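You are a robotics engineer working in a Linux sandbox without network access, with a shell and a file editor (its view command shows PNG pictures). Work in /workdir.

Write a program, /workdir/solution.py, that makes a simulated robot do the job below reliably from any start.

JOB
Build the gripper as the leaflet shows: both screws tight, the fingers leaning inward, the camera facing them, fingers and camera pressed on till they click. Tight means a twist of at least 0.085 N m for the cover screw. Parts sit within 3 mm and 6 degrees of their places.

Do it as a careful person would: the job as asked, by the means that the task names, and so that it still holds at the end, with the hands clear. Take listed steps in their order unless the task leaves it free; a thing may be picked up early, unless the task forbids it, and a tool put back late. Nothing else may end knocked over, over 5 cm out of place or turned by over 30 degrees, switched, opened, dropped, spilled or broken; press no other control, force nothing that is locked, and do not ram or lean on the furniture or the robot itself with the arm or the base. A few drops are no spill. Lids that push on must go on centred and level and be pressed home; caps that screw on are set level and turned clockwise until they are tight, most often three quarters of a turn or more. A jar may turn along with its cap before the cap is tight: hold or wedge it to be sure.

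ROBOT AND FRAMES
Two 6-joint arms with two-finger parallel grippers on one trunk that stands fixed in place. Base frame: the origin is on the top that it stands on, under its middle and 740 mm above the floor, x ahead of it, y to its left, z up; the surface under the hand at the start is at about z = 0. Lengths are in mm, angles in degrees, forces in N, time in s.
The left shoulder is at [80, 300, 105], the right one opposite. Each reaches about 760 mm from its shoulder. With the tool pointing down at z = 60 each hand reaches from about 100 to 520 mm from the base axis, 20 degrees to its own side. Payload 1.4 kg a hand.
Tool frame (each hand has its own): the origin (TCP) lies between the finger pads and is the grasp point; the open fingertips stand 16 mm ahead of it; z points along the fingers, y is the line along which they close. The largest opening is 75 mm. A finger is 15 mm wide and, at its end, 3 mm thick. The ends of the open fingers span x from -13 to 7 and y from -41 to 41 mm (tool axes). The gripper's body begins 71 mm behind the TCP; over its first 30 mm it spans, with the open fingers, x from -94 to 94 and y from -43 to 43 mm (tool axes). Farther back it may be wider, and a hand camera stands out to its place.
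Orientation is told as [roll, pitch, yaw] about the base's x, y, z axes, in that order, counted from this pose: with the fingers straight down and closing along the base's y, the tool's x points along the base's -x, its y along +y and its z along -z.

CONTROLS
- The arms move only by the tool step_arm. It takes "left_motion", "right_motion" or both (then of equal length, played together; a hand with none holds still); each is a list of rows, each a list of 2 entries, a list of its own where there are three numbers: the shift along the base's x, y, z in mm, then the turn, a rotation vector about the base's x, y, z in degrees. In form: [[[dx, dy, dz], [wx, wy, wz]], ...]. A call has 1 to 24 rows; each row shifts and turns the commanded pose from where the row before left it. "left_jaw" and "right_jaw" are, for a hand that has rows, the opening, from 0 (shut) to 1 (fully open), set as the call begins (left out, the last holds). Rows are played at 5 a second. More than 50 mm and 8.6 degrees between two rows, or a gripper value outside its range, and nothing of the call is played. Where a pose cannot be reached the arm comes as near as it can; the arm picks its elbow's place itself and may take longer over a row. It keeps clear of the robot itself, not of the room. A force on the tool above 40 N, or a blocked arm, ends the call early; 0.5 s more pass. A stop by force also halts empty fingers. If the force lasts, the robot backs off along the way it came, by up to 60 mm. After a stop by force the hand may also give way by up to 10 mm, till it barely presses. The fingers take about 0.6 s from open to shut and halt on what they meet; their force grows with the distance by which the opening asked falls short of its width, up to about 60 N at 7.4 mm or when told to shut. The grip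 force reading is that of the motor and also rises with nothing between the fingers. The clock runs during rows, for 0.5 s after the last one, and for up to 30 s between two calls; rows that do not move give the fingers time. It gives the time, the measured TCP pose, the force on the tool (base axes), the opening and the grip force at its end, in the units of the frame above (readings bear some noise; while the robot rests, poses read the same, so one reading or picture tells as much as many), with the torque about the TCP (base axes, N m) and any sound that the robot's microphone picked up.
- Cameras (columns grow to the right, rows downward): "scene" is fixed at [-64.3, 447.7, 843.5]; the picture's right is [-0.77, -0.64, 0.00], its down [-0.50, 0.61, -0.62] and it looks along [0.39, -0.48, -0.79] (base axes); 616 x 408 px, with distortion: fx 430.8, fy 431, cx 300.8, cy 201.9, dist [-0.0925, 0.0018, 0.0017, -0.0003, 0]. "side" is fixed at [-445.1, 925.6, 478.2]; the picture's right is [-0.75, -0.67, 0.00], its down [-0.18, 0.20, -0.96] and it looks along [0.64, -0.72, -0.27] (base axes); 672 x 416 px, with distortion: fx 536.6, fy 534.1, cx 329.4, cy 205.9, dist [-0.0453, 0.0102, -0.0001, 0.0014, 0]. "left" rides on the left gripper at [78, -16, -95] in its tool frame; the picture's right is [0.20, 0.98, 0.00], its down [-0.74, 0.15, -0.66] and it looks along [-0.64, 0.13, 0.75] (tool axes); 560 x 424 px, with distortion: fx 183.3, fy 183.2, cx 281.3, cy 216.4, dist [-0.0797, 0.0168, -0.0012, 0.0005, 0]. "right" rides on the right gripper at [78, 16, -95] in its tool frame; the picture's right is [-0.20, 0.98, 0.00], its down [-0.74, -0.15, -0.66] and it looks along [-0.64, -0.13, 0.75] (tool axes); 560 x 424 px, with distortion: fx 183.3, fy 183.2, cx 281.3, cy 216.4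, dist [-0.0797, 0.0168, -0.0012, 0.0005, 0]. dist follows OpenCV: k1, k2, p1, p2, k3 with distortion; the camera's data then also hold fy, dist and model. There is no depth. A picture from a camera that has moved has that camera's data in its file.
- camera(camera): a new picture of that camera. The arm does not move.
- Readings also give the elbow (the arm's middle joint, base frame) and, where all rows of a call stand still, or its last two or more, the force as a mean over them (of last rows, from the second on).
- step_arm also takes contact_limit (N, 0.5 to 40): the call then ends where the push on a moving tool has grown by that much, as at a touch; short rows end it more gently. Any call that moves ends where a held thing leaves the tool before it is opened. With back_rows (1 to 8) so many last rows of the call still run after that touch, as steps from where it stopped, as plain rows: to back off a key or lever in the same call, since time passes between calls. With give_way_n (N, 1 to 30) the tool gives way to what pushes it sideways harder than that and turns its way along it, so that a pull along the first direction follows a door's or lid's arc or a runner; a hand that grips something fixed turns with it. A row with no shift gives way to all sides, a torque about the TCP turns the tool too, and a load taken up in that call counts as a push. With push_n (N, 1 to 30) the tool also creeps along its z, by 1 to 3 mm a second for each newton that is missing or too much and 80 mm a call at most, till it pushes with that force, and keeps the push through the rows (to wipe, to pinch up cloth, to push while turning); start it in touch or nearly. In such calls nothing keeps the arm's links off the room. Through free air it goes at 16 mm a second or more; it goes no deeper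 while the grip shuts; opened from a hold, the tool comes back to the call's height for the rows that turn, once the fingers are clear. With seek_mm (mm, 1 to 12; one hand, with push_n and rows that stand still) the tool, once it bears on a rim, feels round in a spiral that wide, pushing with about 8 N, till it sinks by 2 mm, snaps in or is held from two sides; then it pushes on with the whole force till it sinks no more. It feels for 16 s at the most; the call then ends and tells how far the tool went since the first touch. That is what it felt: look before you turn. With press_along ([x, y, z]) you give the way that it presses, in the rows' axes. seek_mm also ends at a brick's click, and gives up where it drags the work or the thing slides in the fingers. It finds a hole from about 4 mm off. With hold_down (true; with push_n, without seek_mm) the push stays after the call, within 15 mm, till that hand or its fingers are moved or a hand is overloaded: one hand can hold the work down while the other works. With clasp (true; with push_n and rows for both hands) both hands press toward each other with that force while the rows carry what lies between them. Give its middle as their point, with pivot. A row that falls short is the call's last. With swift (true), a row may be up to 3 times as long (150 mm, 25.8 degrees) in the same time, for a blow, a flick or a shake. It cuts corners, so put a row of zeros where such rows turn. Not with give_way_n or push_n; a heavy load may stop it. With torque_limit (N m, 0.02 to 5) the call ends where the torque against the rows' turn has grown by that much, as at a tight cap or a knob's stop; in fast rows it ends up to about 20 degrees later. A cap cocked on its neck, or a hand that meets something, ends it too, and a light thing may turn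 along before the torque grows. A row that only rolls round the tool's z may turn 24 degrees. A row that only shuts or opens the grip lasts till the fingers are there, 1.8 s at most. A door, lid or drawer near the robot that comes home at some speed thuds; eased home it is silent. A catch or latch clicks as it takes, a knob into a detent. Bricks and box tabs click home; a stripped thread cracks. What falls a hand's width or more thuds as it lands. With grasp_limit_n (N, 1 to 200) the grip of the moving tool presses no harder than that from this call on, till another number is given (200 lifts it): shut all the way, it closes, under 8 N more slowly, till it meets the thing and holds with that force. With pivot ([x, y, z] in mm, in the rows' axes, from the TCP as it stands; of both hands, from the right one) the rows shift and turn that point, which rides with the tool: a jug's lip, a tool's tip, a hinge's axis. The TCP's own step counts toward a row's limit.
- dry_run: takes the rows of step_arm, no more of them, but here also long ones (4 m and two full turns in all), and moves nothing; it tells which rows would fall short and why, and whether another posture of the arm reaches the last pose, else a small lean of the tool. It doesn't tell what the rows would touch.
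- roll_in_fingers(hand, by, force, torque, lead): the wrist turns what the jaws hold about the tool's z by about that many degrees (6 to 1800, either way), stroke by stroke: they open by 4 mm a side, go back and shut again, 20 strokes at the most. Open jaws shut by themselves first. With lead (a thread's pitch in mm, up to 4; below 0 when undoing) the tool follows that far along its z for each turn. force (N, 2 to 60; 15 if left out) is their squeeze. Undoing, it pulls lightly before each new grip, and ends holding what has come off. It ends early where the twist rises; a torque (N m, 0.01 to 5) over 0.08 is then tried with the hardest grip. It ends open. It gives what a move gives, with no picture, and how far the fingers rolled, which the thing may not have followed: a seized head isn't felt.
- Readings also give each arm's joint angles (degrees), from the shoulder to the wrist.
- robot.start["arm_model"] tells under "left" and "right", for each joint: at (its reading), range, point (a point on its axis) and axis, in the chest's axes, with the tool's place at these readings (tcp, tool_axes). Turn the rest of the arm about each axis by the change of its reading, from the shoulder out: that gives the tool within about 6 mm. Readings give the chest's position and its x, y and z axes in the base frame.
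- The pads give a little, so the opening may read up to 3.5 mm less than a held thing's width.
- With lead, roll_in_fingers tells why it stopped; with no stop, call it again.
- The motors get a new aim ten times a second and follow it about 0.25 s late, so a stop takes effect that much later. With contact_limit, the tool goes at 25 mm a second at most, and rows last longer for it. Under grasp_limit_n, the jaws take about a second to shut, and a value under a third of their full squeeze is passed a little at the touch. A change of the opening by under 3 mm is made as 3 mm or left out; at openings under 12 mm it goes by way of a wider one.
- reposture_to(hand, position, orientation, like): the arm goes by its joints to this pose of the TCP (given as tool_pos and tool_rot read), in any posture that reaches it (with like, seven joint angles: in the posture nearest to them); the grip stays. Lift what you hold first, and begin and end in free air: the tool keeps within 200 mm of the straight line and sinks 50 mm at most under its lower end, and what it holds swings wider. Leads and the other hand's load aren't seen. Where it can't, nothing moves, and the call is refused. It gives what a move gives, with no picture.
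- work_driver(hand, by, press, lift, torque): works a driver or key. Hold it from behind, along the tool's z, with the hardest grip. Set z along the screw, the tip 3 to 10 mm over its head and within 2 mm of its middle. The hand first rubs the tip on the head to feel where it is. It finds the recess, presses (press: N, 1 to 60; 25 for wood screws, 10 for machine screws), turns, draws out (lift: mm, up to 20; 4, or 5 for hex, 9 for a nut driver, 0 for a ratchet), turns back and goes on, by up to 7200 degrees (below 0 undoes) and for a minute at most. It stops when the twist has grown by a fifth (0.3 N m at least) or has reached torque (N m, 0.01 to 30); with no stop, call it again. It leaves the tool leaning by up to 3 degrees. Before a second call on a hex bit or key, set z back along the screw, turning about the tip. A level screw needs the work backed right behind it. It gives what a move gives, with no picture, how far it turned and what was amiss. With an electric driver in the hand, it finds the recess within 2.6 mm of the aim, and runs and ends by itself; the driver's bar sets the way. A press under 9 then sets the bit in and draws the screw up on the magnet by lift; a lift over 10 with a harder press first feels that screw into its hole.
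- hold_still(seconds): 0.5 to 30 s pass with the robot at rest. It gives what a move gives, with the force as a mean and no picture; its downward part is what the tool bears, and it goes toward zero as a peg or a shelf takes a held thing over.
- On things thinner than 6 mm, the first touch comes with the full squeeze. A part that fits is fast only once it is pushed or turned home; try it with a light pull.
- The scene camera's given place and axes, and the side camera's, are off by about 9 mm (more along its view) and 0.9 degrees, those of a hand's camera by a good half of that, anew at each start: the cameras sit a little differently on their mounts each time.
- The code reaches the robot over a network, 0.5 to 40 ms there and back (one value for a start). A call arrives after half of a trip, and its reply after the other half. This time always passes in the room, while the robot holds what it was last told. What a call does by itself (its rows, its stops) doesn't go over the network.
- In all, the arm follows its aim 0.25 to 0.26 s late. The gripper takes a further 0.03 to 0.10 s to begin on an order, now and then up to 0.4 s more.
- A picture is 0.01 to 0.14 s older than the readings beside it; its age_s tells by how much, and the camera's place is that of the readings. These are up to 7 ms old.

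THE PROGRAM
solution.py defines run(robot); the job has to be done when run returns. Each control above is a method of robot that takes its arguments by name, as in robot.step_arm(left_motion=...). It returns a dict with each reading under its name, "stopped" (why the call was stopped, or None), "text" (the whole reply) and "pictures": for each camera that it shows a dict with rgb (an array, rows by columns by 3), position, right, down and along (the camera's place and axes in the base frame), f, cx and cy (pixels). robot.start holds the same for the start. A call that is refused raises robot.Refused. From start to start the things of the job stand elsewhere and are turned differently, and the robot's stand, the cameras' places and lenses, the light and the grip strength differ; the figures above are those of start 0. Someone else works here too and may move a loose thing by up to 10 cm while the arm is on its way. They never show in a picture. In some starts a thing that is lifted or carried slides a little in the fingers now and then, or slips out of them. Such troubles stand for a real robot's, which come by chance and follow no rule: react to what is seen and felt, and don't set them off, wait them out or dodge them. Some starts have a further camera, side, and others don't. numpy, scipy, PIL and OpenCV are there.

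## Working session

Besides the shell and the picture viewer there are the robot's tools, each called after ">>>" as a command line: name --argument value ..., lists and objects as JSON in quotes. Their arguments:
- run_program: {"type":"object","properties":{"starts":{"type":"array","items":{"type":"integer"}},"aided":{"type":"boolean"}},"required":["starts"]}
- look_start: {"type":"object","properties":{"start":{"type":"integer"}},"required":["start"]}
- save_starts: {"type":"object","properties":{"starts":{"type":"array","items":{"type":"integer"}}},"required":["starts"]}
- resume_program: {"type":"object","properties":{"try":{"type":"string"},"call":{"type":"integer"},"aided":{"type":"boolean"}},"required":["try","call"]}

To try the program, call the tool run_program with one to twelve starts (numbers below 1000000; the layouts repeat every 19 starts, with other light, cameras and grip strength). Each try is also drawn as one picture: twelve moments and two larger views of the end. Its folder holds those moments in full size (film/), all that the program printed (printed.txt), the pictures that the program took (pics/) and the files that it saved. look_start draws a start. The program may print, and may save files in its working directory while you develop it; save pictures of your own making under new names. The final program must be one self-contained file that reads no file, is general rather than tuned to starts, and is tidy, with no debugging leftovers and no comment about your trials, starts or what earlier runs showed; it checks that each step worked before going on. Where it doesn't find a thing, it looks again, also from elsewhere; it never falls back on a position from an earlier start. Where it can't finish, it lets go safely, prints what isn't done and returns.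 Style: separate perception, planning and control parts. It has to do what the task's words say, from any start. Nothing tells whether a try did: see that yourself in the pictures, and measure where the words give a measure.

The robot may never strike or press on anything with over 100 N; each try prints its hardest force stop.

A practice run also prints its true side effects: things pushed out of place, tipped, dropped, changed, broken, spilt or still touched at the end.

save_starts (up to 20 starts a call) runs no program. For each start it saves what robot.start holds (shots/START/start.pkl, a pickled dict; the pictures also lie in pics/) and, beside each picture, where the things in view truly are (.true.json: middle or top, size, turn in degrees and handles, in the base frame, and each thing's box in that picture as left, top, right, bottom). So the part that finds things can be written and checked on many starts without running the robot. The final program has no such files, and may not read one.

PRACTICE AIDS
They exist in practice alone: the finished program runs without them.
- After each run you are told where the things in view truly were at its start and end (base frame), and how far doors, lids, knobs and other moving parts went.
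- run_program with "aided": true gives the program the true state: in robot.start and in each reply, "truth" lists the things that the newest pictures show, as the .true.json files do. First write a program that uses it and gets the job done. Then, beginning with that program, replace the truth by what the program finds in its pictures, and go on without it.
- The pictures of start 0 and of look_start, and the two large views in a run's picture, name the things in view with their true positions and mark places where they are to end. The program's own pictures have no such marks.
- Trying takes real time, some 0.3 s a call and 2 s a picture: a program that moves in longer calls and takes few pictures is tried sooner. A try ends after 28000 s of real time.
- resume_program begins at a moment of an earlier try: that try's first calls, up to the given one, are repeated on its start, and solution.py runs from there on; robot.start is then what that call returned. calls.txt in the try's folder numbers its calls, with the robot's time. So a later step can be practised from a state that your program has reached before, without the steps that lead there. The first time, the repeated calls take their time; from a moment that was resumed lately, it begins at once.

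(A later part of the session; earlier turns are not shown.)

```bash
cd /workdir; cat src/i_plan.py
```

```text
# ----------------------------------------------------------------------------
# Planning: holds, free room, paths, and the way of a part to its seat
# ----------------------------------------------------------------------------

SPARE = 9.0


@dataclass(eq=False)
class Grip:
    """A way to take a part where it has that width, between flat or else round sides.

    The base is a frame on the part, with y along the closing jaws. The pads cover a band from it up to bite,
    with their middle over it or lip beside it. Only a firm grip serves to fit the part.
    The jaws come down wider than the part by spare, and may stop narrower by slack.
    """
    base: np.ndarray
    width: float
    bite: float
    flat: bool = True
    lip: float = 0.0
    firm: bool = True
    spare: float = SPARE
    slack: float = 4.0

    @property
    def opening(self):
        return self.width + self.spare

    def fits(self, opening):
        """Whether jaws that have stopped at that opening can be holding the part."""
        return self.width - self.slack < opening < self.width + 2

    def pose(self, pitch):
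        """The tool's pose in the part's axes."""
        axes = tool_axes(0, pitch)
        pad = PAD @ axes.T
        lowest = pad[:, 2].min()
        middle = pad[pad[:, 2] < lowest + self.bite].mean(0) + self.lip * axes[:, 0]
        return self.base @ frame(axes, [*-middle[:2], -lowest])


def across(low, bite, y=None, x=None, at=(0, 0), **options):
    """The grips that close along a standing part's y or x, given its width that way."""
    return [Grip(upright(*at, low, yaw), width, bite, **options)
            for yaw, width in ((0, y), (180, y), (90, x), (-90, x)) if width]


def around(low, bite, width, step=30, lips=(0,)):
    return [Grip(upright(0, 0, low, yaw), width, bite, False, lip) for yaw in range(15, 375, step) for lip in lips]


def pinches(kind, up):
    """The grips for a part that lies in any way."""
    grips = []
    diameters = [unit(np.cross(EZ, up))] if abs(up[2]) < 0.99 else ring(unit(disc(2, sides=12)[:6]), 0)
    for point, axis, width, *spare in PINCHES[kind]:
        ways = diameters if axis is None else [axis]
        for way, sign, lip in itertools.product(ways, (1, -1), (0, 3, -3)):
            depth = min(np.dot(point, up) - (kind.shape.hull @ up).min() - 1.6 - abs(way @ up) * (width / 2 + 7), 6)
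            if abs(way @ up) < 0.5 and depth > -1:
                x, y = unit(np.cross(sign * way, up)), sign * way
                base = frame(np.c_[x, y, np.cross(x, y)], point) @ shift([0, 0, -depth])
                firm = kind in (SCREW, POST) and not way[2]
                grips.append(Grip(base, width, depth + 5, axis is not None, lip, firm, *spare))
    return grips


def grabs(kind, up):
    """Grips from all sides, however the part may turn in the jaws as they shut."""
    grips, lying = [], kind.lying(up)
    points, centre = apply(lying, kind.shape.point), apply(lying, kind.centre)
    depth = min(centre[2] - 1.6, 4)
    for yaw in range(0, 360, 15):
        base = upright(*centre[:2], centre[2] - depth, yaw)
        x, y, _ = apply(inv(base), points).T
        y = y[np.abs(x) < 14]
        if len(y) and np.ptp(y) < 62:
            base = inv(lying) @ base @ shift([0, (y.min() + y.max()) / 2, 0])
            grips.append(Grip(base, np.ptp(y), depth + 5, firm=False, slack=np.ptp(y) - 2.5))
    return grips


PAD = np.array([[x, 0, z] for z in np.linspace(15.5, -11, 54)
                for x in np.arange(JAW_FRONT, np.interp(-z, -JAW_PROFILE[:, 0], JAW_PROFILE[:, 1]), -0.5)])
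PITCHES = (-42, -35, -28, -20, -10, -4, 2, 10, 20, 30, 38, 45, 52)
GRIPS = {MOTOR: across(16, 11, 24.2, 40), PINION: around(1.6, 7.4, 27.4), RACK: across(13, 13, 12, 10),
         COVER: around(6, 9, 21.9), SCREW: around(12.8, 5, 9.9, 15, (0, 3, -3)),
         FINGER: across(4, 14, 22.1) + across(48.5, 11, 10, 6, at=(-19, 0), firm=False),
         TIP: across(7, 14, 18, 14) + across(14, 7, 18, 14, firm=False), POST: across(48, 18, 8, 14),
         CAMERA: across(12, 20, x=42) + across(14, 14, y=32, at=(0, -4))}
PINCHES = {MOTOR: [((0, 0, 16), EY, 24.2), ((0, 0, 16), EX, 40), ((0, 0, 36), EX, 6.1), ((0, 0, 36), EY, 6.1)],
           PINION: [((0, 0, 4.5), None, 27.4), ((0, 0, 4.5), EZ, 8.9)],
           RACK: [((0, 0, 20), EX, 10), ((0, 0, 20), EY, 12), ((0, -7.75, 5), EY, 31.5), ((-23, -19, 5), EX, 62),
                  ((-35, -19, 5), EZ, 9.9), ((-35, -17, 5), EY, 13.5)],
           COVER: [((0, 0, 10), None, 21.9), ((35, 0, 2), EY, 63), ((-35, 0, 2), EY, 63)],
           SCREW: [((0, 0, 15), None, 9.9), ((0, 0, 9), EZ, 18)],
           FINGER: [((0, 0, 10), EY, 22.1), ((0, 0, 10), EX, 20), ((-19, 0, 57), EY, 10, 18), ((-19, 0, 57), EX, 6, 18)],
           TIP: [((0, 0, 13), EX, 14), ((0, 0, 13), EY, 18), ((0, 0, 11.5), EZ, 23)],
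           POST: [((0, 0, z), axis, width) for z in (17, 42, 68) for axis, width in ((EX, 14), (EY, 8))],
           CAMERA: [((0, 0, 19), EX, 42), ((0, -4, 20), EY, 32), ((0, 0, 17), EZ, 34)]}


@dataclass(eq=False)
class Hold:
    """Which hand takes a part, and the tool's pose in the part's axes."""
    hand: str
    grip: Grip
    pose: np.ndarray
    liking: float


def holds_of(grips):
    def liking(grip, pitch):
        return (1 - abs(pitch - 12) / 80) * (1 - abs(grip.lip) / 15) * (1 if grip.firm else 0.8)

    return [Hold(hand, grip, grip.pose(pitch), liking(grip, pitch))
            for grip, pitch, hand in itertools.product(grips, PITCHES, HANDS)]


def approach(kind, up):
    """From how far above its hold a part is first looked at."""
    return max(np.ptp(kind.shape.hull @ up) - GRIPS[kind][0].base[2, 3] * (up[2] > 0.99) + 12, 30)


def uprightness(kind, up):
    """One for a standing part, less for one that a single turn would stand up, still less for any other."""
    if kind.apart(up, EZ) < 8:
        return 1.0
    one_turn = kind.apart(up, EZ) < 110 and any(abs(grip.base[2, 1]) < 0.5 for grip in pinches(kind, up))
    return 0.4 if one_turn else 0.16


class Room:
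    """All that one arm must keep clear of just now."""

    def __init__(self, scene, clutter, hand, postures, ignore=()):
        belief, other = scene.belief, HANDS[hand == "left"]
        self.arm, self.clutter, self.lens = belief.arm(hand), clutter, belief.mounts[hand][:3, 3]
        standing = [thing for thing in belief.things if not thing.hand and thing not in ignore]
        boxes = [(thing.pose, *corners) for thing in standing for corners in thing.kind.boxes]
        boxes += [(np.eye(4), *box(3000, 3000, -200, 0)), (np.eye(4), *box(130, 90, 0, 700, (-25, 0))),
                  (belief.arm(other).pose(postures[other]), [-105, -65, -230], [110, 65, 25])]
        boxes += [(shift(belief.arm(side).foot), *box(98, width, 0, top))
                  for side in HANDS for width, top in ((236, 56), (150, 74))]
        self.boxes = Boxes(boxes)
        self.other = [belief.arm(other).foot, *belief.arm(other).links(postures[other])[1][0, 1:4]]
        self.load = [part_balls(thing.kind, thing.pose) for thing in belief.things if thing.hand == hand]

    def gap(self, postures, opening, loaded=False):
        """For each posture, how far the arm keeps from everything."""
        tools, points, _ = self.arm.links(postures)
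        hand = carried(tools, np.vstack([hand_balls(opening, self.lens)] + self.load * loaded))
        elbow, wrist = points[:, 2], points[:, 3]
        forearm = np.stack([elbow + (wrist - elbow) * t for t in (0.4, 0.6, 0.8, 1)] + [points[:, 4]], 1)
        balls = np.concatenate([hand, np.pad(forearm, ((0, 0), (0, 0), (0, 1)), constant_values=48)], 1)
        gap = self.boxes.gap(balls).min(1)
        if self.clutter:
            gap = np.minimum(gap, self.clutter.gap(balls).min(1) + 5)
        links = [(hand, self.arm.foot[None], points[:, 1], 54), (hand, points[:, 1], points[:, 2], 42)]
        links += [(balls, a[None], b[None], 62) for a, b in zip(self.other, self.other[1:])]
        return np.minimum.reduce([gap] + [gap_to_segment(*link).min(1) - radius for *link, radius in links])

    def ease(self, tools, opening, rise):
        """For each pose of the tool, how easily the hand comes down to it from rise above; below zero it cannot."""
        _, first, same = np.unique(tools.round(2).reshape(-1, 16) + 0.0, axis=0, return_index=True, return_inverse=True)
        ease, tools = np.ones(len(first)), tools[first]
        for height in (rise, 0, 8, rise / 2):
            alive = np.flatnonzero(ease > 0)
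            postures, spare = self.arm.solve(shift([0, 0, height]) @ tools[alive])
            good, gap = spare > 2.5, np.full(len(spare), -1.0)
            if good.any():
                gap[good] = self.gap(postures[good], opening)
            worth = np.where(gap > -0.6, np.minimum(0.25 + gap / 3, 1) * np.minimum(0.2 + spare / 12, 1), -1)
            ease[alive] = np.minimum(ease[alive], worth)
        return ease[same.ravel()]

    def free(self, a, b, opening, margin):
        """Whether the way between two postures is clear; near its ends it may be as tight as they are."""
        postures = np.linspace(a, b, int(np.abs(a - b).max() / 1.5) + 2)
        gap = self.gap(postures, opening, True)
        places = self.arm.links(postures)[0][:, :3, 3]
        needed = [gap[k] - 1 + 0.15 * norm(places - places[k], axis=1) for k in (0, -1)]
        return (gap > np.minimum(margin, np.minimum(*needed))).all()

    def lowest(self, posture):
        balls = carried(self.arm.links(posture)[0], np.vstack([JAW_BALLS] + self.load))
        return (balls[..., 2] - balls[..., 3]).min()

    def raised(self, posture, by):
        """A posture that holds the hand higher, or as nearly so as the joints allow."""
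        goal, room = self.arm.solve(shift([0, 0, by]) @ self.arm.pose(posture), posture)
        if room[0] > 2:
            return goal[0]
        return np.clip(posture - np.array([0, 0.12, 0.07, 0, 0, 0]) * by, self.arm.low + 2, self.arm.high - 2)

    def path(self, start, goal, opening):
        """Postures that lead from start to goal, or None."""
        heights = sorted(itertools.product((0, 25, 60, 100, 150), repeat=2), key=sum)
        near = np.abs(goal - start).max() < 12
        for margin, floor in ((22, 0 if near else 70), (10, 0)):
            sides = []
            for end in (start, goal):
                tops = {by: self.raised(end, by) if by else end for by in (0, 25, 60, 100, 150)}
                sides.append({by: top for by, top in tops.items() if self.lowest(top) > floor and (
                    not by or self.gap(top, opening, True)[0] > margin and self.free(end, top, opening, margin))})
            ways = [(sides[0][a], sides[1][b]) for a, b in heights if a in sides[0] and b in sides[1]]
            for first, last in ways:
                if self.free(first, last, opening, margin):
                    return [first, last, goal]
            for (first, last), lifted in itertools.product(ways[::-1][:3], (HIGH, HIGHER, FAR)):
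                over = [np.r_[end[0], lifted, end[5]] for end in (first, last)]
                way = [first, *over, last]
                if self.gap(over, opening, True).min() > margin and all(
                        self.free(a, b, opening, margin) for a, b in zip(way, way[1:])):
                    return way + [goal]
        trees = [[[end, top] for top in side.values()] for end, side in zip((start, goal), sides)]
        return self.detour(trees, opening, margin)

    def detour(self, trees, opening, margin):
        """Grows two sets of ways by random steps until one of each can be joined."""
        chance = np.random.default_rng(0)
        for turn in range(600 if all(trees) else 0):
            own, far = trees[turn % 2], trees[1 - turn % 2]
            target = far[0][0] + chance.normal(size=6) * [40, 40, 40, 40, 15, 60]
            target = np.clip(target, self.arm.low + 3, self.arm.high - 3)
            way = min(own, key=lambda way: norm(way[-1] - target))
            step = way[-1] + 20 * unit(target - way[-1])
            if self.gap(step, opening, True)[0] > margin and self.free(way[-1], step, opening, margin):
                own.append(way + [step])
                other = min(far, key=lambda way: norm(way[-1] - step))
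                if self.free(step, other[-1], opening, margin):
                    return self.shortened((own[-1] + other[::-1])[::1 - 2 * (turn % 2)], opening, margin)
        return None

    def shortened(self, way, opening, margin):
        """The same way without the postures that it can do without."""
        kept = [1]
        while kept[-1] < len(way) - 2:
            kept.append(next(k for k in range(len(way) - 2, kept[-1], -1)
                             if k == kept[-1] + 1 or self.free(way[kept[-1]], way[k], opening, margin)))
        return [way[k] for k in kept] + way[-1:]


HIGHER, HIGH, FAR = [-7.7, 98.2, 81.5, 90], [7.9, 82.6, 79.5, 90], [16.9, 69.6, 75.5, 90]
PARKED = np.array([-15, *HIGHER, 0])
SURVEY = np.array([[turn, *bends, twist] for bends, turn, twist in (
    (HIGH, 5, 0), (FAR, 20, -85), (FAR, 25, 100), (HIGH, 50, 50), (HIGH, 50, -40), (HIGHER, 35, 112),
    (HIGHER, 30, 0), (HIGHER, -10, -100), (HIGHER, -10, 60), (HIGHER, -30, 0))])
CLOSE_BY = np.array([[45, 0, 25], [35, 0, 48], [20, 0, 80], [10, 0, 125]])
VIEW_OPENING = 20
FROM_AFAR = np.array([[35, 0, 110], [35, 0, 150]])
SECOND_SURVEY = np.array([[turn, *FAR, twist] for turn, twist in itertools.product((25, 42, 60), (-60, 0, 60))])


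@dataclass
class Move:
    """A thing is taken from its source in a hold, to the wanted place of that number or else to a spot."""
    merit: float
    thing: Thing = None
    source: np.ndarray = None
    hold: Hold = None
    place: int = None
    spot: np.ndarray = None

    @property
    def up(self):
        return self.source[2, :3]

    def or_better(self, merits, thing, holds, spots):
        """This move, or a better one from a table of merits by spots and holds."""
        where, how = np.unravel_index(merits.argmax(), merits.shape)
        return Move(merits.max(), thing, thing.pose, holds[how], spot=spots[where]) if merits.max() > self.merit else self


class Planner:
    """Chooses holds and ways for carrying a part from where it stands to where it is wanted."""
    STROKE_STEP = 7.5

    def __init__(self, scene, postures):
        self.scene, self.postures, self.clutter = scene, postures, None
        self.attempts = []

    def room(self, hand):
        return Room(self.scene, self.clutter, hand, self.postures)

    def free_room(self, hand, ignore=()):
        """The room that the arm has once the other stands aside."""
        return Room(self.scene, self.clutter, hand, dict.fromkeys(HANDS, PARKED), ignore)

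    def merits(self, thing, holds, poses, rise, wanted=True):
        """How well each of the wanted holds can take or leave the thing at each pose; below zero it cannot."""
        merits, groups, poses = np.full((len(poses), len(holds)), -1.0), {}, np.array(poses)
        part = Boxes([(np.eye(4), *corners) for corners in thing.kind.boxes])
        for k in np.flatnonzero(np.broadcast_to(wanted, len(holds))):
            groups.setdefault((holds[k].hand, holds[k].grip.width, holds[k].grip.opening), []).append(k)
        for (hand, width, opening), columns in groups.items():
            room, held = self.free_room(hand, [thing]), np.array([holds[k].pose for k in columns])
            tools = poses[:, None] @ held
            fit = (tools[..., 2, 2] < -0.2) & (np.abs(tools[..., 2, 1]) < 0.55)
            fit &= part.gap(carried(held, hand_balls(width + SPARE, room.lens))).min(1) > 0
            for up in np.unique(poses[:, 2, :3].round(3) + 0.0, axis=0):
                lifted = np.vstack([shift(up * height) @ held for height in (0, 5, 12, 25)])
                clear = part.gap(carried(lifted, hand_balls(opening, room.lens))).min(1).reshape(4, -1).min(0) > 0.5
                fit[norm(poses[:, 2, :3] - up, axis=1) < 0.002] &= clear
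            block = np.full(fit.shape, -1.0)
            block[fit] = room.ease(tools[fit], opening, rise)
            merits[:, columns] = block
        return merits

    def likings(self, holds):
        """How much each hold is liked: less if it resembles one that has been tried for this seat."""
        likings, axes = np.array([hold.liking for hold in holds]), np.array([hold.pose[:3, :3] for hold in holds])
        for tried in self.attempts:
            unlike = Rotation.from_matrix(tried.pose[:3, :3].T @ axes).magnitude()
            likings *= np.where([hold.hand == tried.hand for hold in holds], 0.5 + 0.5 * ramp(unlike, 0, 0.7), 1)
        return likings

    def spots(self, thing):
        """Free places on the table to set a thing down, those that both hands reach well first."""
        places = np.array(list(itertools.product(range(150, 480, 40), range(-360, 361, 40), [30])), float)
        here = self.scene.belief.located(thing, self.postures)[0][:3, 3]
        balls = np.c_[places, np.full(len(places), thing.kind.shape.radius)]
        gap = np.minimum(self.scene.boxes(thing).gap(balls), self.clutter.gap(balls))
        cost = norm(places[:, :2] - [260, 0], axis=1) + 0.3 * norm(places - here, axis=1) - 3 * np.minimum(gap, 60)
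        return [places[k, :2] for k in np.argsort(cost) if gap[k] > 15]

    @staticmethod
    def layings(kind, spot, up):
        """The poses, all round, in which a part lies that way on a spot of the table."""
        return [upright(*spot, 0, yaw) @ kind.lying(up) for yaw in range(0, 360, 30)]

    def resting_place(self, move):
        """A pose on the table in which a held thing can be left as it was taken."""
        kind = move.thing.kind
        for spot in self.spots(move.thing)[::2]:
            poses = self.layings(kind, spot, move.up)
            merits = self.merits(move.thing, [move.hold], poses, approach(kind, move.up))
            if merits.max() > 0.15:
                return poses[merits.argmax()]
        return move.source

    def takings(self, thing, holds):
        return self.likings(holds) * self.merits(thing, holds, [thing.pose], approach(thing.kind, thing.up))[0]

    def choose(self, things, places, rise):
        """The best way to bring one of the things toward one of the places: straight there, or to a spot for a new hold."""
        best, options = Move(0.0), []
        for thing in things:
            holds = holds_of(GRIPS[thing.kind] if thing.standing else pinches(thing.kind, thing.up))
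            if holds:
                take = self.takings(thing, holds)
                leave = self.likings(holds) * self.merits(thing, holds, places, rise, [hold.grip.firm for hold in holds])
                merits = np.minimum(take, leave)
                where, how = np.unravel_index(merits.argmax(), merits.shape)
                if merits.max() > best.merit:
                    best = Move(merits.max(), thing, thing.pose, holds[how], place=where)
                options.append((thing, holds, take, leave.max(0)))
        for thing, holds, take, leave in options:
            if not thing.standing:
                best, leave = self.turn_over(best, thing, holds, take, leave)
            best = self.regrasp(best, thing, holds, take, leave)
        for thing in things:
            best = best if best.thing else self.shunt(best, thing)
        return best

    def regrasp(self, best, thing, holds, take, leave):
        """A better move, if there is one, that leaves a thing where a hold that leads on can take it."""
        up = EZ if thing.standing else thing.up
        for spot in self.spots(thing)[::2][:12]:
            if best.merit >= 0.33 * min(take.max(), leave.max()):
                break
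            poses = self.layings(thing.kind, spot, up)
            there = self.merits(thing, holds, poses, approach(thing.kind, up), (take > 0) | (leave > 0))
            onward = (there * np.maximum(leave, 0)).max(1, keepdims=True)
            best = best.or_better(0.4 * np.minimum(np.minimum(take, there), onward), thing, holds, poses)
        return best

    def turn_over(self, best, thing, holds, take, leave):
        """A better move, if any, that lets a fallen thing topple more nearly upright; and each hold's worth for that."""
        kind, now = thing.kind, uprightness(thing.kind, thing.up)
        closings = np.array([hold.pose[:3, 1] for hold in holds])
        axes = unit(np.unique(closings.round(2) + 0.0, axis=0))
        ups = np.array([*kind.rests, *(rot(axis * turn) @ thing.up for axis in axes for turn in range(10, 140, 10))])
        ends = kind.toppled(ups)
        sure = np.mean([angle_between(kind.toppled(unit(ups + 0.12 * way)), ends) < 25 for way in directions(8)], 0)
        gains = np.array([uprightness(kind, end) for end in ends])
        gains *= np.where(gains > now, 1, 0.05 * (kind.apart(ends, thing.up) > 25))
        worths = 0.4 * gains * (1 - angle_between(ups, ends) / 100) * sure ** 3
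        spots, likings = self.spots(thing)[::3][:4], self.likings(holds)
        for k in np.argsort(-worths, kind="stable"):
            for spot in spots:
                if max(best.merit, 0.3 * leave.max()) >= 0.8 * worths[k] * take.max():
                    break
                poses = self.layings(kind, spot, ups[k])
                level = np.abs(closings @ ups[k]) < np.abs(closings @ thing.up) + 0.15
                there = self.merits(thing, holds, poses, approach(kind, ups[k]), level)
                best = best.or_better(worths[k] * np.minimum(take, there), thing, holds, poses)
                leave = np.maximum(leave, worths[k] * likings * there.max(0))
                if there.max() < 0:
                    break
        return best, leave

    def shunt(self, best, thing):
        """A move, if there is any, that gets a thing out of a tight corner."""
        holds = holds_of(grabs(thing.kind, thing.up))
        take = self.takings(thing, holds) if holds else np.zeros(1)
        for spot in self.spots(thing)[::2]:
            if best.merit < 0.5 * take.max() and norm(spot - thing.middle[:2]) > 60:
                poses = self.layings(thing.kind, spot, thing.up)
                there = self.merits(thing, holds, poses, approach(thing.kind, thing.up), take > 0)
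                best = best.or_better(np.minimum(take, there), thing, holds, poses)
        return best

    def hiding_places(self, near):
        """Patches of the table to look at for a missing thing, and from how many sides."""
        housing = self.scene.housing.pose
        if near is not None:
            yield ring(disc(90, near[:2]), 10), 4
            yield from ((ring(disc(60, place), 10), 2) for place in disc(220, near[:2], 5))
        yield apply(housing, ring(oblong(110, 50), RIM + 10)), 2
        for x, y, length, width in ((0, 55, 130, 40), (0, -50, 130, 30), (78, 0, 25, 90), (-78, 0, 25, 90)):
            yield apply(housing, ring(oblong(length, width, 10, (x, y)), 15)), 2
        for holder in self.scene.all(HOLDER):
            for x, y, length, width in ((0, 38, 170, 10), (0, -38, 170, 10), (93, 0, 10, 60), (-93, 0, 10, 60)):
                yield apply(holder.pose, ring(oblong(length, width, 4, (x, y)), 15)), 2
        for x, y in itertools.product((470, 310, 150), range(-400, 401, 160)):
            yield ring(disc(120, (x, y)), 10), 2

    def viewpoints(self, points, targets, but=None):
        """Hands and poses that have the points at a target in the tool's axes: the best, then those from other sides."""
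        middle, found = points.mean(0), []
        stands = itertools.product(range(0, 360, 30), (5, 22, 38), targets)
        tools = np.array([frame(tool_axes(yaw, pitch), middle) @ shift(-target) for yaw, pitch, target in stands])
        for hand in HANDS:
            room = self.free_room(hand)
            postures, spare = room.arm.solve(tools)
            for tool in tools[(spare > 3) & (room.gap(postures, VIEW_OPENING) > 12)]:
                eye = apply(tool, room.lens)
                merit = self.scene.bared(eye, points, but).mean() / norm(eye - middle)
                found.append([merit, unit(eye - middle), hand, tool])
        while found:
            _, side, hand, tool = found.pop(int(np.argmax([view[0] for view in found])))
            yield hand, tool
            for view in found:
                view[0] *= 0.3 + 0.7 * ramp(norm(view[1] - side), 0, 0.8)

    def stroke(self, screw, place):
        """The hand that can turn a screw farthest in one go, and its poses on the way, clockwise."""
        headings, best = np.arange(360, 0, -self.STROKE_STEP), (None, [])
        for pitch, hand in itertools.product((0, 7, 14), HANDS):
            tools = np.array([place @ Grip(upright(0, 0, 14.4, heading), 9.9, 4).pose(pitch) for heading in headings])
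            room = self.free_room(hand, [screw])
            postures, spare = room.arm.solve(tools)
            good = (spare > 4) & (room.gap(postures, 21) > -0.5)
            high = room.arm.solve(shift([0, 0, 25]) @ tools)[1] > 2
            for first in np.flatnonzero(good & high):
                rows = list(itertools.takewhile(lambda k: good[k], np.roll(np.arange(len(good)), -first)[:24]))
                while rows and not high[rows[-1]]:
                    rows.pop()
                if len(rows) > len(best[1]) + pitch / 4:
                    best = hand, tools[rows]
        return best
```

```bash
cd /workdir; cat src/g_scene.py src/h_clutter.py
```

```text
# ----------------------------------------------------------------------------
# Perception: finding and following the things on the table
# ----------------------------------------------------------------------------

CELL = 3.0
TABLE = np.stack(np.meshgrid(np.arange(-150, 720, CELL), np.arange(-620, 620, CELL), indexing="ij"), -1)


def colour_share(pictures, colour, height, masking=()):
    """For each cell of the table at that height, the share of the unmasked views that see that colour there."""
    votes, total = 0, 0.05
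    for picture in pictures:
        points = apply(picture.view, np.dstack([TABLE, np.broadcast_to(height, TABLE.shape[:2])])).astype(np.float32)
        pixels, distance = picture.project(points).astype(np.float32), norm(points, axis=2)
        weight = cv2.remap(picture.clear() * (1 - picture.silhouettes(masking, 1)), pixels, None, cv2.INTER_NEAREST)
        weight = weight * (points[..., 2] > 30) * ramp((inv(picture.view)[2, 3] - height) / distance, 0.25, 0.6)
        weight *= np.minimum(1, (280 / distance) ** 2)
        found, wood = (cv2.remap(picture.colour(c), pixels, None, cv2.INTER_LINEAR) for c in (colour, WOOD))
        votes = votes + weight * found
        total = total + weight * (0.2 + 0.8 * np.minimum(found + wood, 1))
    return (votes / total).astype(np.float32)


def blurred(cells, radius):
    return cv2.GaussianBlur(cells, (0, 0), max(radius / CELL, 0.5))


def turns_of(kind, step):
    return np.arange(0, kind.period, step) if kind.period else [0.0]


@dataclass
class Sighting:
    """A pose that a thing may have, how well the pictures agree with it, and how much of them it explains.

    It is clear if no other pose explains nearly as much.
    """
    pose: np.ndarray
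    merit: float
    evidence: float
    clear: bool = True


AIM_DOUBT = spread(0.5, 0.5, 0.5, 0.3, 0.3, 0.3)


class Scene:
    """What is known of the table, and the ways of learning more from pictures."""

    def __init__(self, start):
        self.belief = Belief(start)
        self.pictures = []

    def all(self, kind):
        return [thing for thing in self.belief.things if thing.kind is kind]

    @property
    def housing(self):
        return self.all(HOUSING)[0]

    def occluders(self, picture, but=None):
        found = picture.own_hand()
        for thing in self.belief.things:
            if thing is not but:
                found.append((thing.kind.shape, self.belief.seen(thing, picture)[0]))
        return found

    def bared(self, eye, points, but=None):
        """Which of the points no thing on the table hides from there."""
        bare = np.ones(len(points), bool)
        for thing in self.belief.things:
            if thing is not but and not thing.hand:
                into = inv(thing.pose)
                bare &= ~thing.kind.shape.hides(apply(into, eye), apply(into, points), 2)
        return bare

    def see_own_hand(self, picture):
        """Learns how the camera sits on the hand from the fingers that it shows."""
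        predict = partial(self.belief.seen_hand, picture.hand)
        expected, slope = predict()
        jaws = Shape.joined([(jaw, shift([0, side * picture.openings[picture.hand] / 2, 0]))
                             for side, jaw in JAWS.items()]).finish(1.5)
        doubt = slope @ self.belief.cov @ slope.T
        starts = [shift([0, 0, depth * np.sqrt(doubt[0, 0] / 25)]) @ expected for depth in (0, -8, 8)]
        fits = [fit_shape(picture, jaws, expected, doubt, [(PALM, start)], start) for start in starts]
        fit = max(filter(None, fits), key=lambda fit: fit.agreement, default=None)
        if fit and fit.agreement > 0.6:
            self.belief.absorb(predict, fit.pose, fit.information, fit.pull)
        self.belief.aim(picture)
        return fit

    def follow(self, thing, picture, start=None):
        """Takes in what a picture tells of a thing, if it shows it about where it should be."""
        self.belief.moved(picture.hand, picture.postures[picture.hand])
        self.belief.aim(picture)
        if thing.hand:
            start = self.notice_slide(thing, picture)
        predict = partial(self.belief.seen, thing, picture)
        expected, slope = predict()
        fit = fit_shape(picture, thing.kind.shape, expected, slope @ self.belief.cov @ slope.T,
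                        self.occluders(picture, thing), start)
        if not fit or fit.quality < 0.95 or (fit.bare < 0.3 and not thing.fitted):
            return None
        if self.belief.surprise(predict, fit.pose, fit.information) > 6:
            return None
        self.belief.absorb(predict, fit.pose, fit.information, fit.pull)
        self.belief.aim(picture)
        return fit

    def seeds(self, kind, pictures, floor, ground=0.0):
        """Places that have this kind's colour and about its size, and around which there is floor."""
        size = kind.shape.high - kind.shape.low
        radius, merit = np.sqrt(size[0] * size[1]) / 2, 0
        masking = [thing for thing in self.belief.things if not thing.hand and kind is not HOUSING
                   and (kind.colour == PALE or thing.kind.colour != PALE)]
        for height in (8, size[2]) if kind is POST else (min(0.6 * size[2], 15) if radius < 25 else 4,):
            share = colour_share(pictures, kind.colour, ground + height, masking)
            merit = np.maximum(merit, blurred(share, 0.55 * radius) - blurred(share, 1.2 * radius + 6))
        merit *= ramp(blurred(floor, radius + 10), 0.1, 0.3)
        peaks = (merit == cv2.dilate(merit, np.ones((7, 7)))) & (merit > 0.07)
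        return TABLE[peaks][np.argsort(-merit[peaks])]

    def views_of(self, point, colour, pictures, count=3):
        """The pictures that show that colour at that point best, from different sides."""
        choices = []
        for picture in pictures:
            seen = apply(picture.view, point)
            pixel = picture.project(seen)
            if picture.shows(seen, 12):
                around = pixel + np.mgrid[-4:5, -4:5].reshape(2, -1).T
                clear, coloured = (sample(image, around).mean() for image in (picture.clear(), picture.colour(colour)))
                shown = clear * min(1, 0.1 + 8 * coloured)
                toward = unit(inv(picture.view)[:3, 3] - point)
                choices.append([shown * ramp(toward[2], 0.2, 0.5) / norm(seen), toward, picture])
        chosen = []
        while len(chosen) < count and choices:
            merit, toward, picture = choices.pop(int(np.argmax([choice[0] for choice in choices])))
            if merit < 1 / 900:
                break
            chosen.append(picture)
            for choice in choices:
                choice[0] *= 0.6 + 0.4 * ramp(norm(choice[1] - toward), 0, 0.6)
        return chosen

    def guesses(self, kind, poses, reach, views, others):
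        """Each of the poses slid over the table to where it suits the views best, the best first."""
        step = max(1.2, reach / 8)
        steps = np.arange(-int(reach / step), int(reach / step) + 1) * step
        grid = np.stack(np.meshgrid(steps, steps, indexing="ij"), -1)
        found = []
        for pose in poses:
            total = 0
            for picture in views:
                outline = Outline(picture, kind.shape, picture.view @ pose, others[picture], most=120)
                moved = np.tensordot(grid, [outline.flow(pose[k, :3]) for k in (0, 1)], 1)
                gap = max(1.3, step * picture.focal[0] / norm(outline.pose[:3, 3]))
                score = outline.colour_score(moved, gap) + (outline.edge_score(moved) if step < 2 else 0)
                total = total + (score + cv2.dilate(score, np.ones((3, 3)))) / 2
            best = np.unravel_index(total.argmax(), total.shape)
            found.append((total[best] / len(views), shift([*grid[best], 0]) @ pose))
        return sorted(found, key=lambda guess: -guess[0])

    def judge(self, kind, pose, views, others, doubts):
        """Fits a guess to all the views, once for each doubt; gives its merit, its weight of evidence and its new pose."""
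        for sigmas in doubts:
            doubt = level_spread(kind, pose, *sigmas)
            fits = {view: fit_shape(view, kind.shape, view.view @ pose, doubt, others[view]) for view in views}
            fits = {view: fit for view, fit in fits.items() if fit}
            information, pull = np.linalg.inv(doubt), np.zeros(6)
            for view, fit in fits.items():
                trust = np.linalg.inv(np.eye(6) / max(fit.merit * fit.bare, 1e-3) + fit.information @ AIM_DOUBT)
                information = information + trust @ fit.information
                pull = pull + trust @ (fit.pull + fit.information @ as_step(inv(view.view @ pose) @ fit.pose))
            pose = pose @ nudge(np.linalg.solve(information, pull))
        merit = sum(fit.merit * fit.bare for fit in fits.values()) / (sum(fit.bare for fit in fits.values()) + 0.3)
        return Sighting(pose, merit, merit * sum(fit.agreement * fit.length for fit in fits.values()) ** 0.4)

    def identify(self, kind, place, pictures, rests, doubts, count=3):
        """The likeliest pose of such a thing, lying in one of the rests near that place."""
        shape, large = kind.shape, kind.shape.radius > 60
        views = self.views_of(place + min(shape.middle[2], 14) * EZ, kind.colour, pictures, count)
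        if not views:
            return Sighting(shift(place), 0, 0)
        others = {picture: self.occluders(picture) for picture in views}
        step = 7.5 if large or kind is PINION else 15
        poses = [upright(*place, turn) @ kind.lying(up) for up in rests
                 for turn in (turns_of(kind, step) if abs(up[2]) > 0.99 else range(0, 360, 15))]
        for reach in (30, 30, 10) if large else (30, 8) if kind is POST else (4 + 0.25 * shape.radius,):
            guesses = self.guesses(kind, poses, reach, views, others)
            poses = [pose for _, pose in guesses[:4 + 4 * len(rests)]]
        chosen = []
        for score, pose in guesses:
            if len(chosen) < 2 + len(rests) and score > max(0.08, 0.6 * guesses[0][0]) and all(
                    kind.unlike(pose, other) > 20 for other in chosen):
                chosen.append(pose)
        found = [self.judge(kind, pose, views, others, doubts) for pose in chosen]
        best, *rivals = sorted(found, key=lambda sighting: -sighting.evidence) or [Sighting(shift(place), 0, 0)]
        best.clear = not any(rival.evidence > 0.8 * best.evidence and kind.unlike(rival.pose, best.pose) > 20
                             for rival in rivals)
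        return best

    def housing_fit(self, view, place):
        """The housing as one picture shows it near that place, however far the arm may err."""
        poses = [upright(*place, 0, turn) for turn in turns_of(HOUSING, 7.5)]
        guesses = self.guesses(HOUSING, poses, 30, [view], {view: view.own_hand()})[:3]
        for aside, (_, pose) in itertools.product([(0, 0), *disc(36, sides=6)], guesses):
            start = view.view @ shift([*aside, 0]) @ pose
            fit = fit_shape(view, HOUSING.shape, start, spread(9, 9, 8, 3, 3, 4), view.own_hand())
            if fit and fit.agreement > 0.78 and fit.score > 0.5:
                return fit
        return None

    def locate_housing(self, hand):
        """Finds the housing in one hand's pictures, which also tells how that arm errs."""
        pictures = [picture for picture in self.pictures if picture.hand == hand]
        seeds = self.seeds(HOUSING, pictures, colour_share(pictures, WOOD, 0))[:3]
        for seed in [known.pose[:2, 3] for known in self.all(HOUSING)] + list(seeds):
            fits = [(view, self.housing_fit(view, seed)) for view in self.views_of(np.array([*seed, 30]), PALE, pictures, 4)]
            fits = sorted(((view, fit) for view, fit in fits if fit), key=lambda entry: -entry[1].score * entry[1].bare)
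            log("housing", hand, [(fit.agreement, fit.score) for _, fit in fits])
            if fits and not self.all(HOUSING):
                pose = inv(fits[0][0].view) @ fits[0][1].pose
                self.belief.add(HOUSING, upright(*pose[:2, 3], 0, yaw_of(pose)), spread(30, 30, 0.05, 0.02, 0.02, 5))
            if any(self.follow(self.housing, view, fit.pose) for view, fit in fits):
                for picture in sorted(pictures, key=lambda picture: norm(apply(picture.view, self.housing.pose[:3, 3]))):
                    self.follow(self.housing, picture)
                for picture in self.pictures:
                    self.belief.aim(picture)
                return True
        return False

    def boxes(self, but=None):
        return Boxes([(thing.pose, *corners) for thing in self.belief.things
                      if not thing.hand and thing is not but for corners in thing.kind.boxes])

    def taken(self, point, margin=3, but=None):
        """Whether a point lies in a known thing on the table."""
        return self.boxes(but).gap(np.array([[*point, margin]]))[0] < 0

    def ground(self, places, bearers):
        """The height of what a thing would lie on at each of the places, if those kinds can bear it."""
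        height = np.zeros(places.shape[:-1])
        for thing in self.belief.things:
            if thing.kind in bearers and not thing.hand and thing.standing:
                local = (places - thing.pose[:2, 3]) @ thing.pose[:2, :2]
                for low, high in thing.kind.boxes:
                    over = ((local > low[:2]) & (local < high[:2])).all(-1) & (np.prod((high - low)[:2]) > 410)
                    height = np.where(over, np.maximum(height, thing.pose[2, 3] + high[2]), height)
        return height

    def search(self, kind):
        """Adds the things of this kind that stand on the table or on the housing's plate; gives the places of faint ones."""
        floor = colour_share(self.pictures, WOOD, 0)
        if kind is SCREW:
            floor[norm(TABLE - self.housing.pose[:2, 3], axis=2) < 100] = 1
        seeds = self.seeds(kind, self.pictures, floor)
        places = [place for place in np.c_[seeds, np.minimum(self.ground(seeds, [HOUSING]), 8)]
                  if not self.taken(place + 3 * EZ, 0)]
        doubt = (4, 4, 1, 0.3, 0.3, 4) if kind.shape.radius > 60 else (1.5, 1.5, 1, 0.3, 0.3, 6)
        found = [self.identify(kind, place, self.pictures, [EZ], [doubt]) for place in places[:40 if kind is SCREW else 8]]
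        self.debug = [(round(s.merit, 2), s.pose[:2, 3].round().tolist()) for s in found]
        for sighting in sorted(found, key=lambda sighting: -sighting.merit):
            pose = upright(*sighting.pose[:2, 3], 8 * (sighting.pose[2, 3] > 4), yaw_of(sighting.pose))
            if sighting.merit > (0.12 if kind is PINION else 0.2) and len(self.all(kind)) < kind.count and not self.taken(
                    apply(pose, kind.boxes[0].mean(0)), 0):
                thing = self.belief.add(kind, pose, spread(3, 3, 0.1, 0.1, 0.1, 5))
                thing.clear = sighting.clear
                for picture in self.views_of(apply(pose, kind.boxes[0].mean(0)), kind.colour, self.pictures, 4):
                    self.follow(thing, picture)
        return [sighting.pose[:3, 3] for sighting in sorted(found, key=lambda sighting: -sighting.merit)
                if sighting.merit > 0.12 and not self.taken(apply(sighting.pose, kind.centre), 5)]

    def bearers(self, kind):
        return [HOUSING] + [other for other in (HOLDER, COVER, RACK) if other is not kind]

    def suspects(self, kind, pictures, possible):
        """Where a thing of this kind may lie in any way, the likeliest first, among the possible places."""
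        ground = self.ground(TABLE, self.bearers(kind))
        seeds = self.seeds(kind, pictures, np.maximum(colour_share(pictures, WOOD, 0), ground > 0), ground)
        places = [place for place in np.c_[seeds, self.ground(seeds, self.bearers(kind))]
                  if not self.taken(place + 3 * EZ, 0) and possible(place)]
        doubts = [(3, 3, 3, 10, 10, 8), (1.5, 1.5, 1.5, 5, 5, 4)]
        found = [self.identify(kind, place, pictures, kind.rests, doubts) for place in places[:20 if kind is SCREW else 7]]
        self.debug = [(round(s.merit, 2), s.pose[:3, 3].round().tolist()) for s in sorted(found, key=lambda s: -s.merit)[:4]]
        least = {BLACK: 0.27, DARK: 0.18, PALE: 0.2}.get(kind.colour, 0.04)
        return sorted((sighting for sighting in found if sighting.merit > least), key=lambda sighting: -sighting.merit)

    def recognise(self, kind, pose, pictures):
        """How a thing lies that is thought to have about that pose, by pictures from close by."""
        place = apply(pose, kind.shape.middle)[:2]
        grounds = np.unique(self.ground(place + np.vstack([[0, 0], disc(12, sides=6)]), self.bearers(kind)).round())
        doubts = [(3, 3, 3, 10, 10, 8), (1.5, 1.5, 1.5, 5, 5, 4), (0.7, 0.7, 0.7, 1.5, 1.5, 1.5)]
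        best = self.judge(kind, pose, pictures, {picture: self.occluders(picture) for picture in pictures}, doubts)
        for rests in (kind.rests, directions(30)):
            found = [self.identify(kind, np.r_[place, ground], pictures, rests, doubts, len(pictures)) for ground in grounds]
            best = max(best, *found, key=lambda sighting: sighting.evidence)
            if not 0.1 < best.merit < 0.35:
                break
        return best

    def reconsider(self, thing, pictures):
        """Replaces a thing's pose by what pictures from close by show, if they show such a thing."""
        for picture in pictures:
            self.belief.aim(picture)
        self.belief.things.remove(thing)
        sighting = self.recognise(thing.kind, thing.pose, pictures)
        self.belief.things.append(thing)
        log("recognised", thing.kind.name, sighting.merit, sighting.clear, sighting.pose[2, :3], apply(sighting.pose, thing.kind.shape.middle))
        if sighting.merit < (0.22 if thing.kind is PINION else 0.3):
            return False
        pose = sighting.pose @ thing.kind.alignment(sighting.pose, np.eye(4))
        self.belief.reset(thing, pose, level_spread(thing.kind, pose, 2, 2, 2, 3, 3, 3))
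        thing.clear = True
        for picture in pictures:
            self.follow(thing, picture)
        return True

    def notice_slide(self, thing, picture):
        """Gives up what is known of how a held thing sits in the fingers, if it has plainly slid."""
        expected, slope = self.belief.seen(thing, picture)
        doubt, others = slope @ self.belief.cov @ slope.T, self.occluders(picture, thing)
        into = adjoint(inv(thing.pose) @ shift([0, 0, 8]))
        slide = into @ spread(4, 0.3, 4, 2, 10, 4) @ into.T
        stayed = fit_shape(picture, thing.kind.shape, expected, doubt, others)
        if stayed and stayed.quality < 1.25:
            starts = [expected @ nudge(into @ [0, 0, 0, 0, turn, 0]) for turn in (0, 12, -12)]
            slid = [fit_shape(picture, thing.kind.shape, expected, doubt + slide, others, start) for start in starts]
            slid = max(filter(None, slid), key=lambda fit: fit.quality, default=stayed)
            if slid.quality > max(stayed.quality + 0.15, 1.08):
                log("SLID", stayed.quality, slid.quality, as_step(thing.pose @ inv(expected) @ slid.pose @ inv(thing.pose)))
                self.belief.loosen(thing, slide)
                return slid.pose
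        return None

    def find_post(self, pictures):
        """The post stands in the holder, on the side of the key with the red handle."""
        def redness(pose):
            top = apply(pose, [62, 0, 100])
            views = self.views_of(top, RED, pictures)
            return sum(sample(view.colour(RED), view.project(apply(view.view, [top])))[0] for view in views)

        holder = self.all(HOLDER)[0].pose
        holder = max((holder, holder @ upright(0, 0, 0, 180)), key=redness)
        self.belief.add(KEY, holder @ shift([62, 0, 4]), spread(2, 2, 1, 1, 1, 5))
        post = self.belief.add(POST, holder @ shift([15, 0, 4.3]), spread(2, 2, 0.3, 0.5, 0.5, 2))
        for picture in self.views_of(apply(post.pose, [0, 0, 60]), PALE, pictures):
            self.follow(post, picture)


class Clutter:
    """Whatever else stands about: the space through which no picture has shown the table."""
    STEP, TOP = 10.0, 340.0
    CORNER = np.array([-250.0, -750.0, 0.0])
    SIZE = (110, 151, 50)

    def __init__(self, scene):
        cells = self.CORNER + self.STEP * np.stack(np.indices(self.SIZE), -1)
        ground = cells[:, :, 0]
        beside = scene.boxes().gap(np.dstack([ground, np.full(ground.shape[:2], 30)])) < 0
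        low = cells[:, :, :25].astype(np.float32)
        free = sum(self.seen_through(scene, picture, low, beside) for picture in scene.pictures) > 0.5
        height = np.where(free.any(2), self.STEP * free.argmax(2), self.TOP)
        for chain in scene.belief.chains.values():
            swept = norm(ground - chain.foot, axis=2) < 380
            height[swept] = np.minimum(height[swept], 130)
        height = ndimage.grey_opening(height, 2)
        height = np.minimum(height, self.leaning(scene, ground, height))
        self.height = np.where(ground[..., 0] > 350, ndimage.grey_closing(height, (1, 11)), height)
        self.distance = self.STEP * ndimage.distance_transform_edt(cells[..., 2] >= self.height[..., None])

    @staticmethod
    def seen_through(scene, picture, cells, beside):
        """Which cells the picture shows against the table; beside known things, against those too."""
        known = picture.silhouettes(scene.belief.things, 3)
        masks = np.dstack([picture.colour(WOOD), np.maximum(picture.colour(WOOD), cv2.dilate(known, np.ones((3, 3))))])
        masks = cv2.erode((cv2.blur(masks * picture.clear()[..., None], (3, 3)) > 0.5).astype(np.uint8), np.ones((3, 3)))
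        points = apply(picture.view, cells)
        seen = sample(masks, picture.project(points))
        downward = inv(picture.view)[2, 3] - cells[..., 2] > 0.2 * norm(points, axis=-1)
        return np.where(beside[..., None], seen[..., 1], seen[..., 0]) * picture.shows(points) * downward

    def leaning(self, scene, ground, height):
        """How high the leaflet can be, as it leans away from the robot; what is not pale may be upright."""
        pale = sample(colour_share(scene.pictures, PALE, 10), (ground[..., 1::-1] - TABLE[0, 0, ::-1]) / CELL)
        pale = ndimage.uniform_filter(pale, (3, 7))
        limit = np.full(height.shape, self.TOP)
        for row in range(1, len(limit) - 2):
            foot = (height[row - 1] < 20) & (pale[row + 2] > 0.5) & (ground[row, :, 0] > 350)
            limit[row] = np.where(foot, 2 * self.STEP, np.minimum(limit[row - 1] + 1.9 * self.STEP, self.TOP))
        return ndimage.maximum_filter(limit * (height >= 20), (1, 3))

    def gap(self, balls):
        places = (balls[..., :3].reshape(-1, 3) - self.CORNER) / self.STEP
        distance = ndimage.map_coordinates(self.distance, places.T, order=1, mode="nearest")
        return distance.reshape(balls.shape[:-1]) - balls[..., 3] - self.STEP
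```

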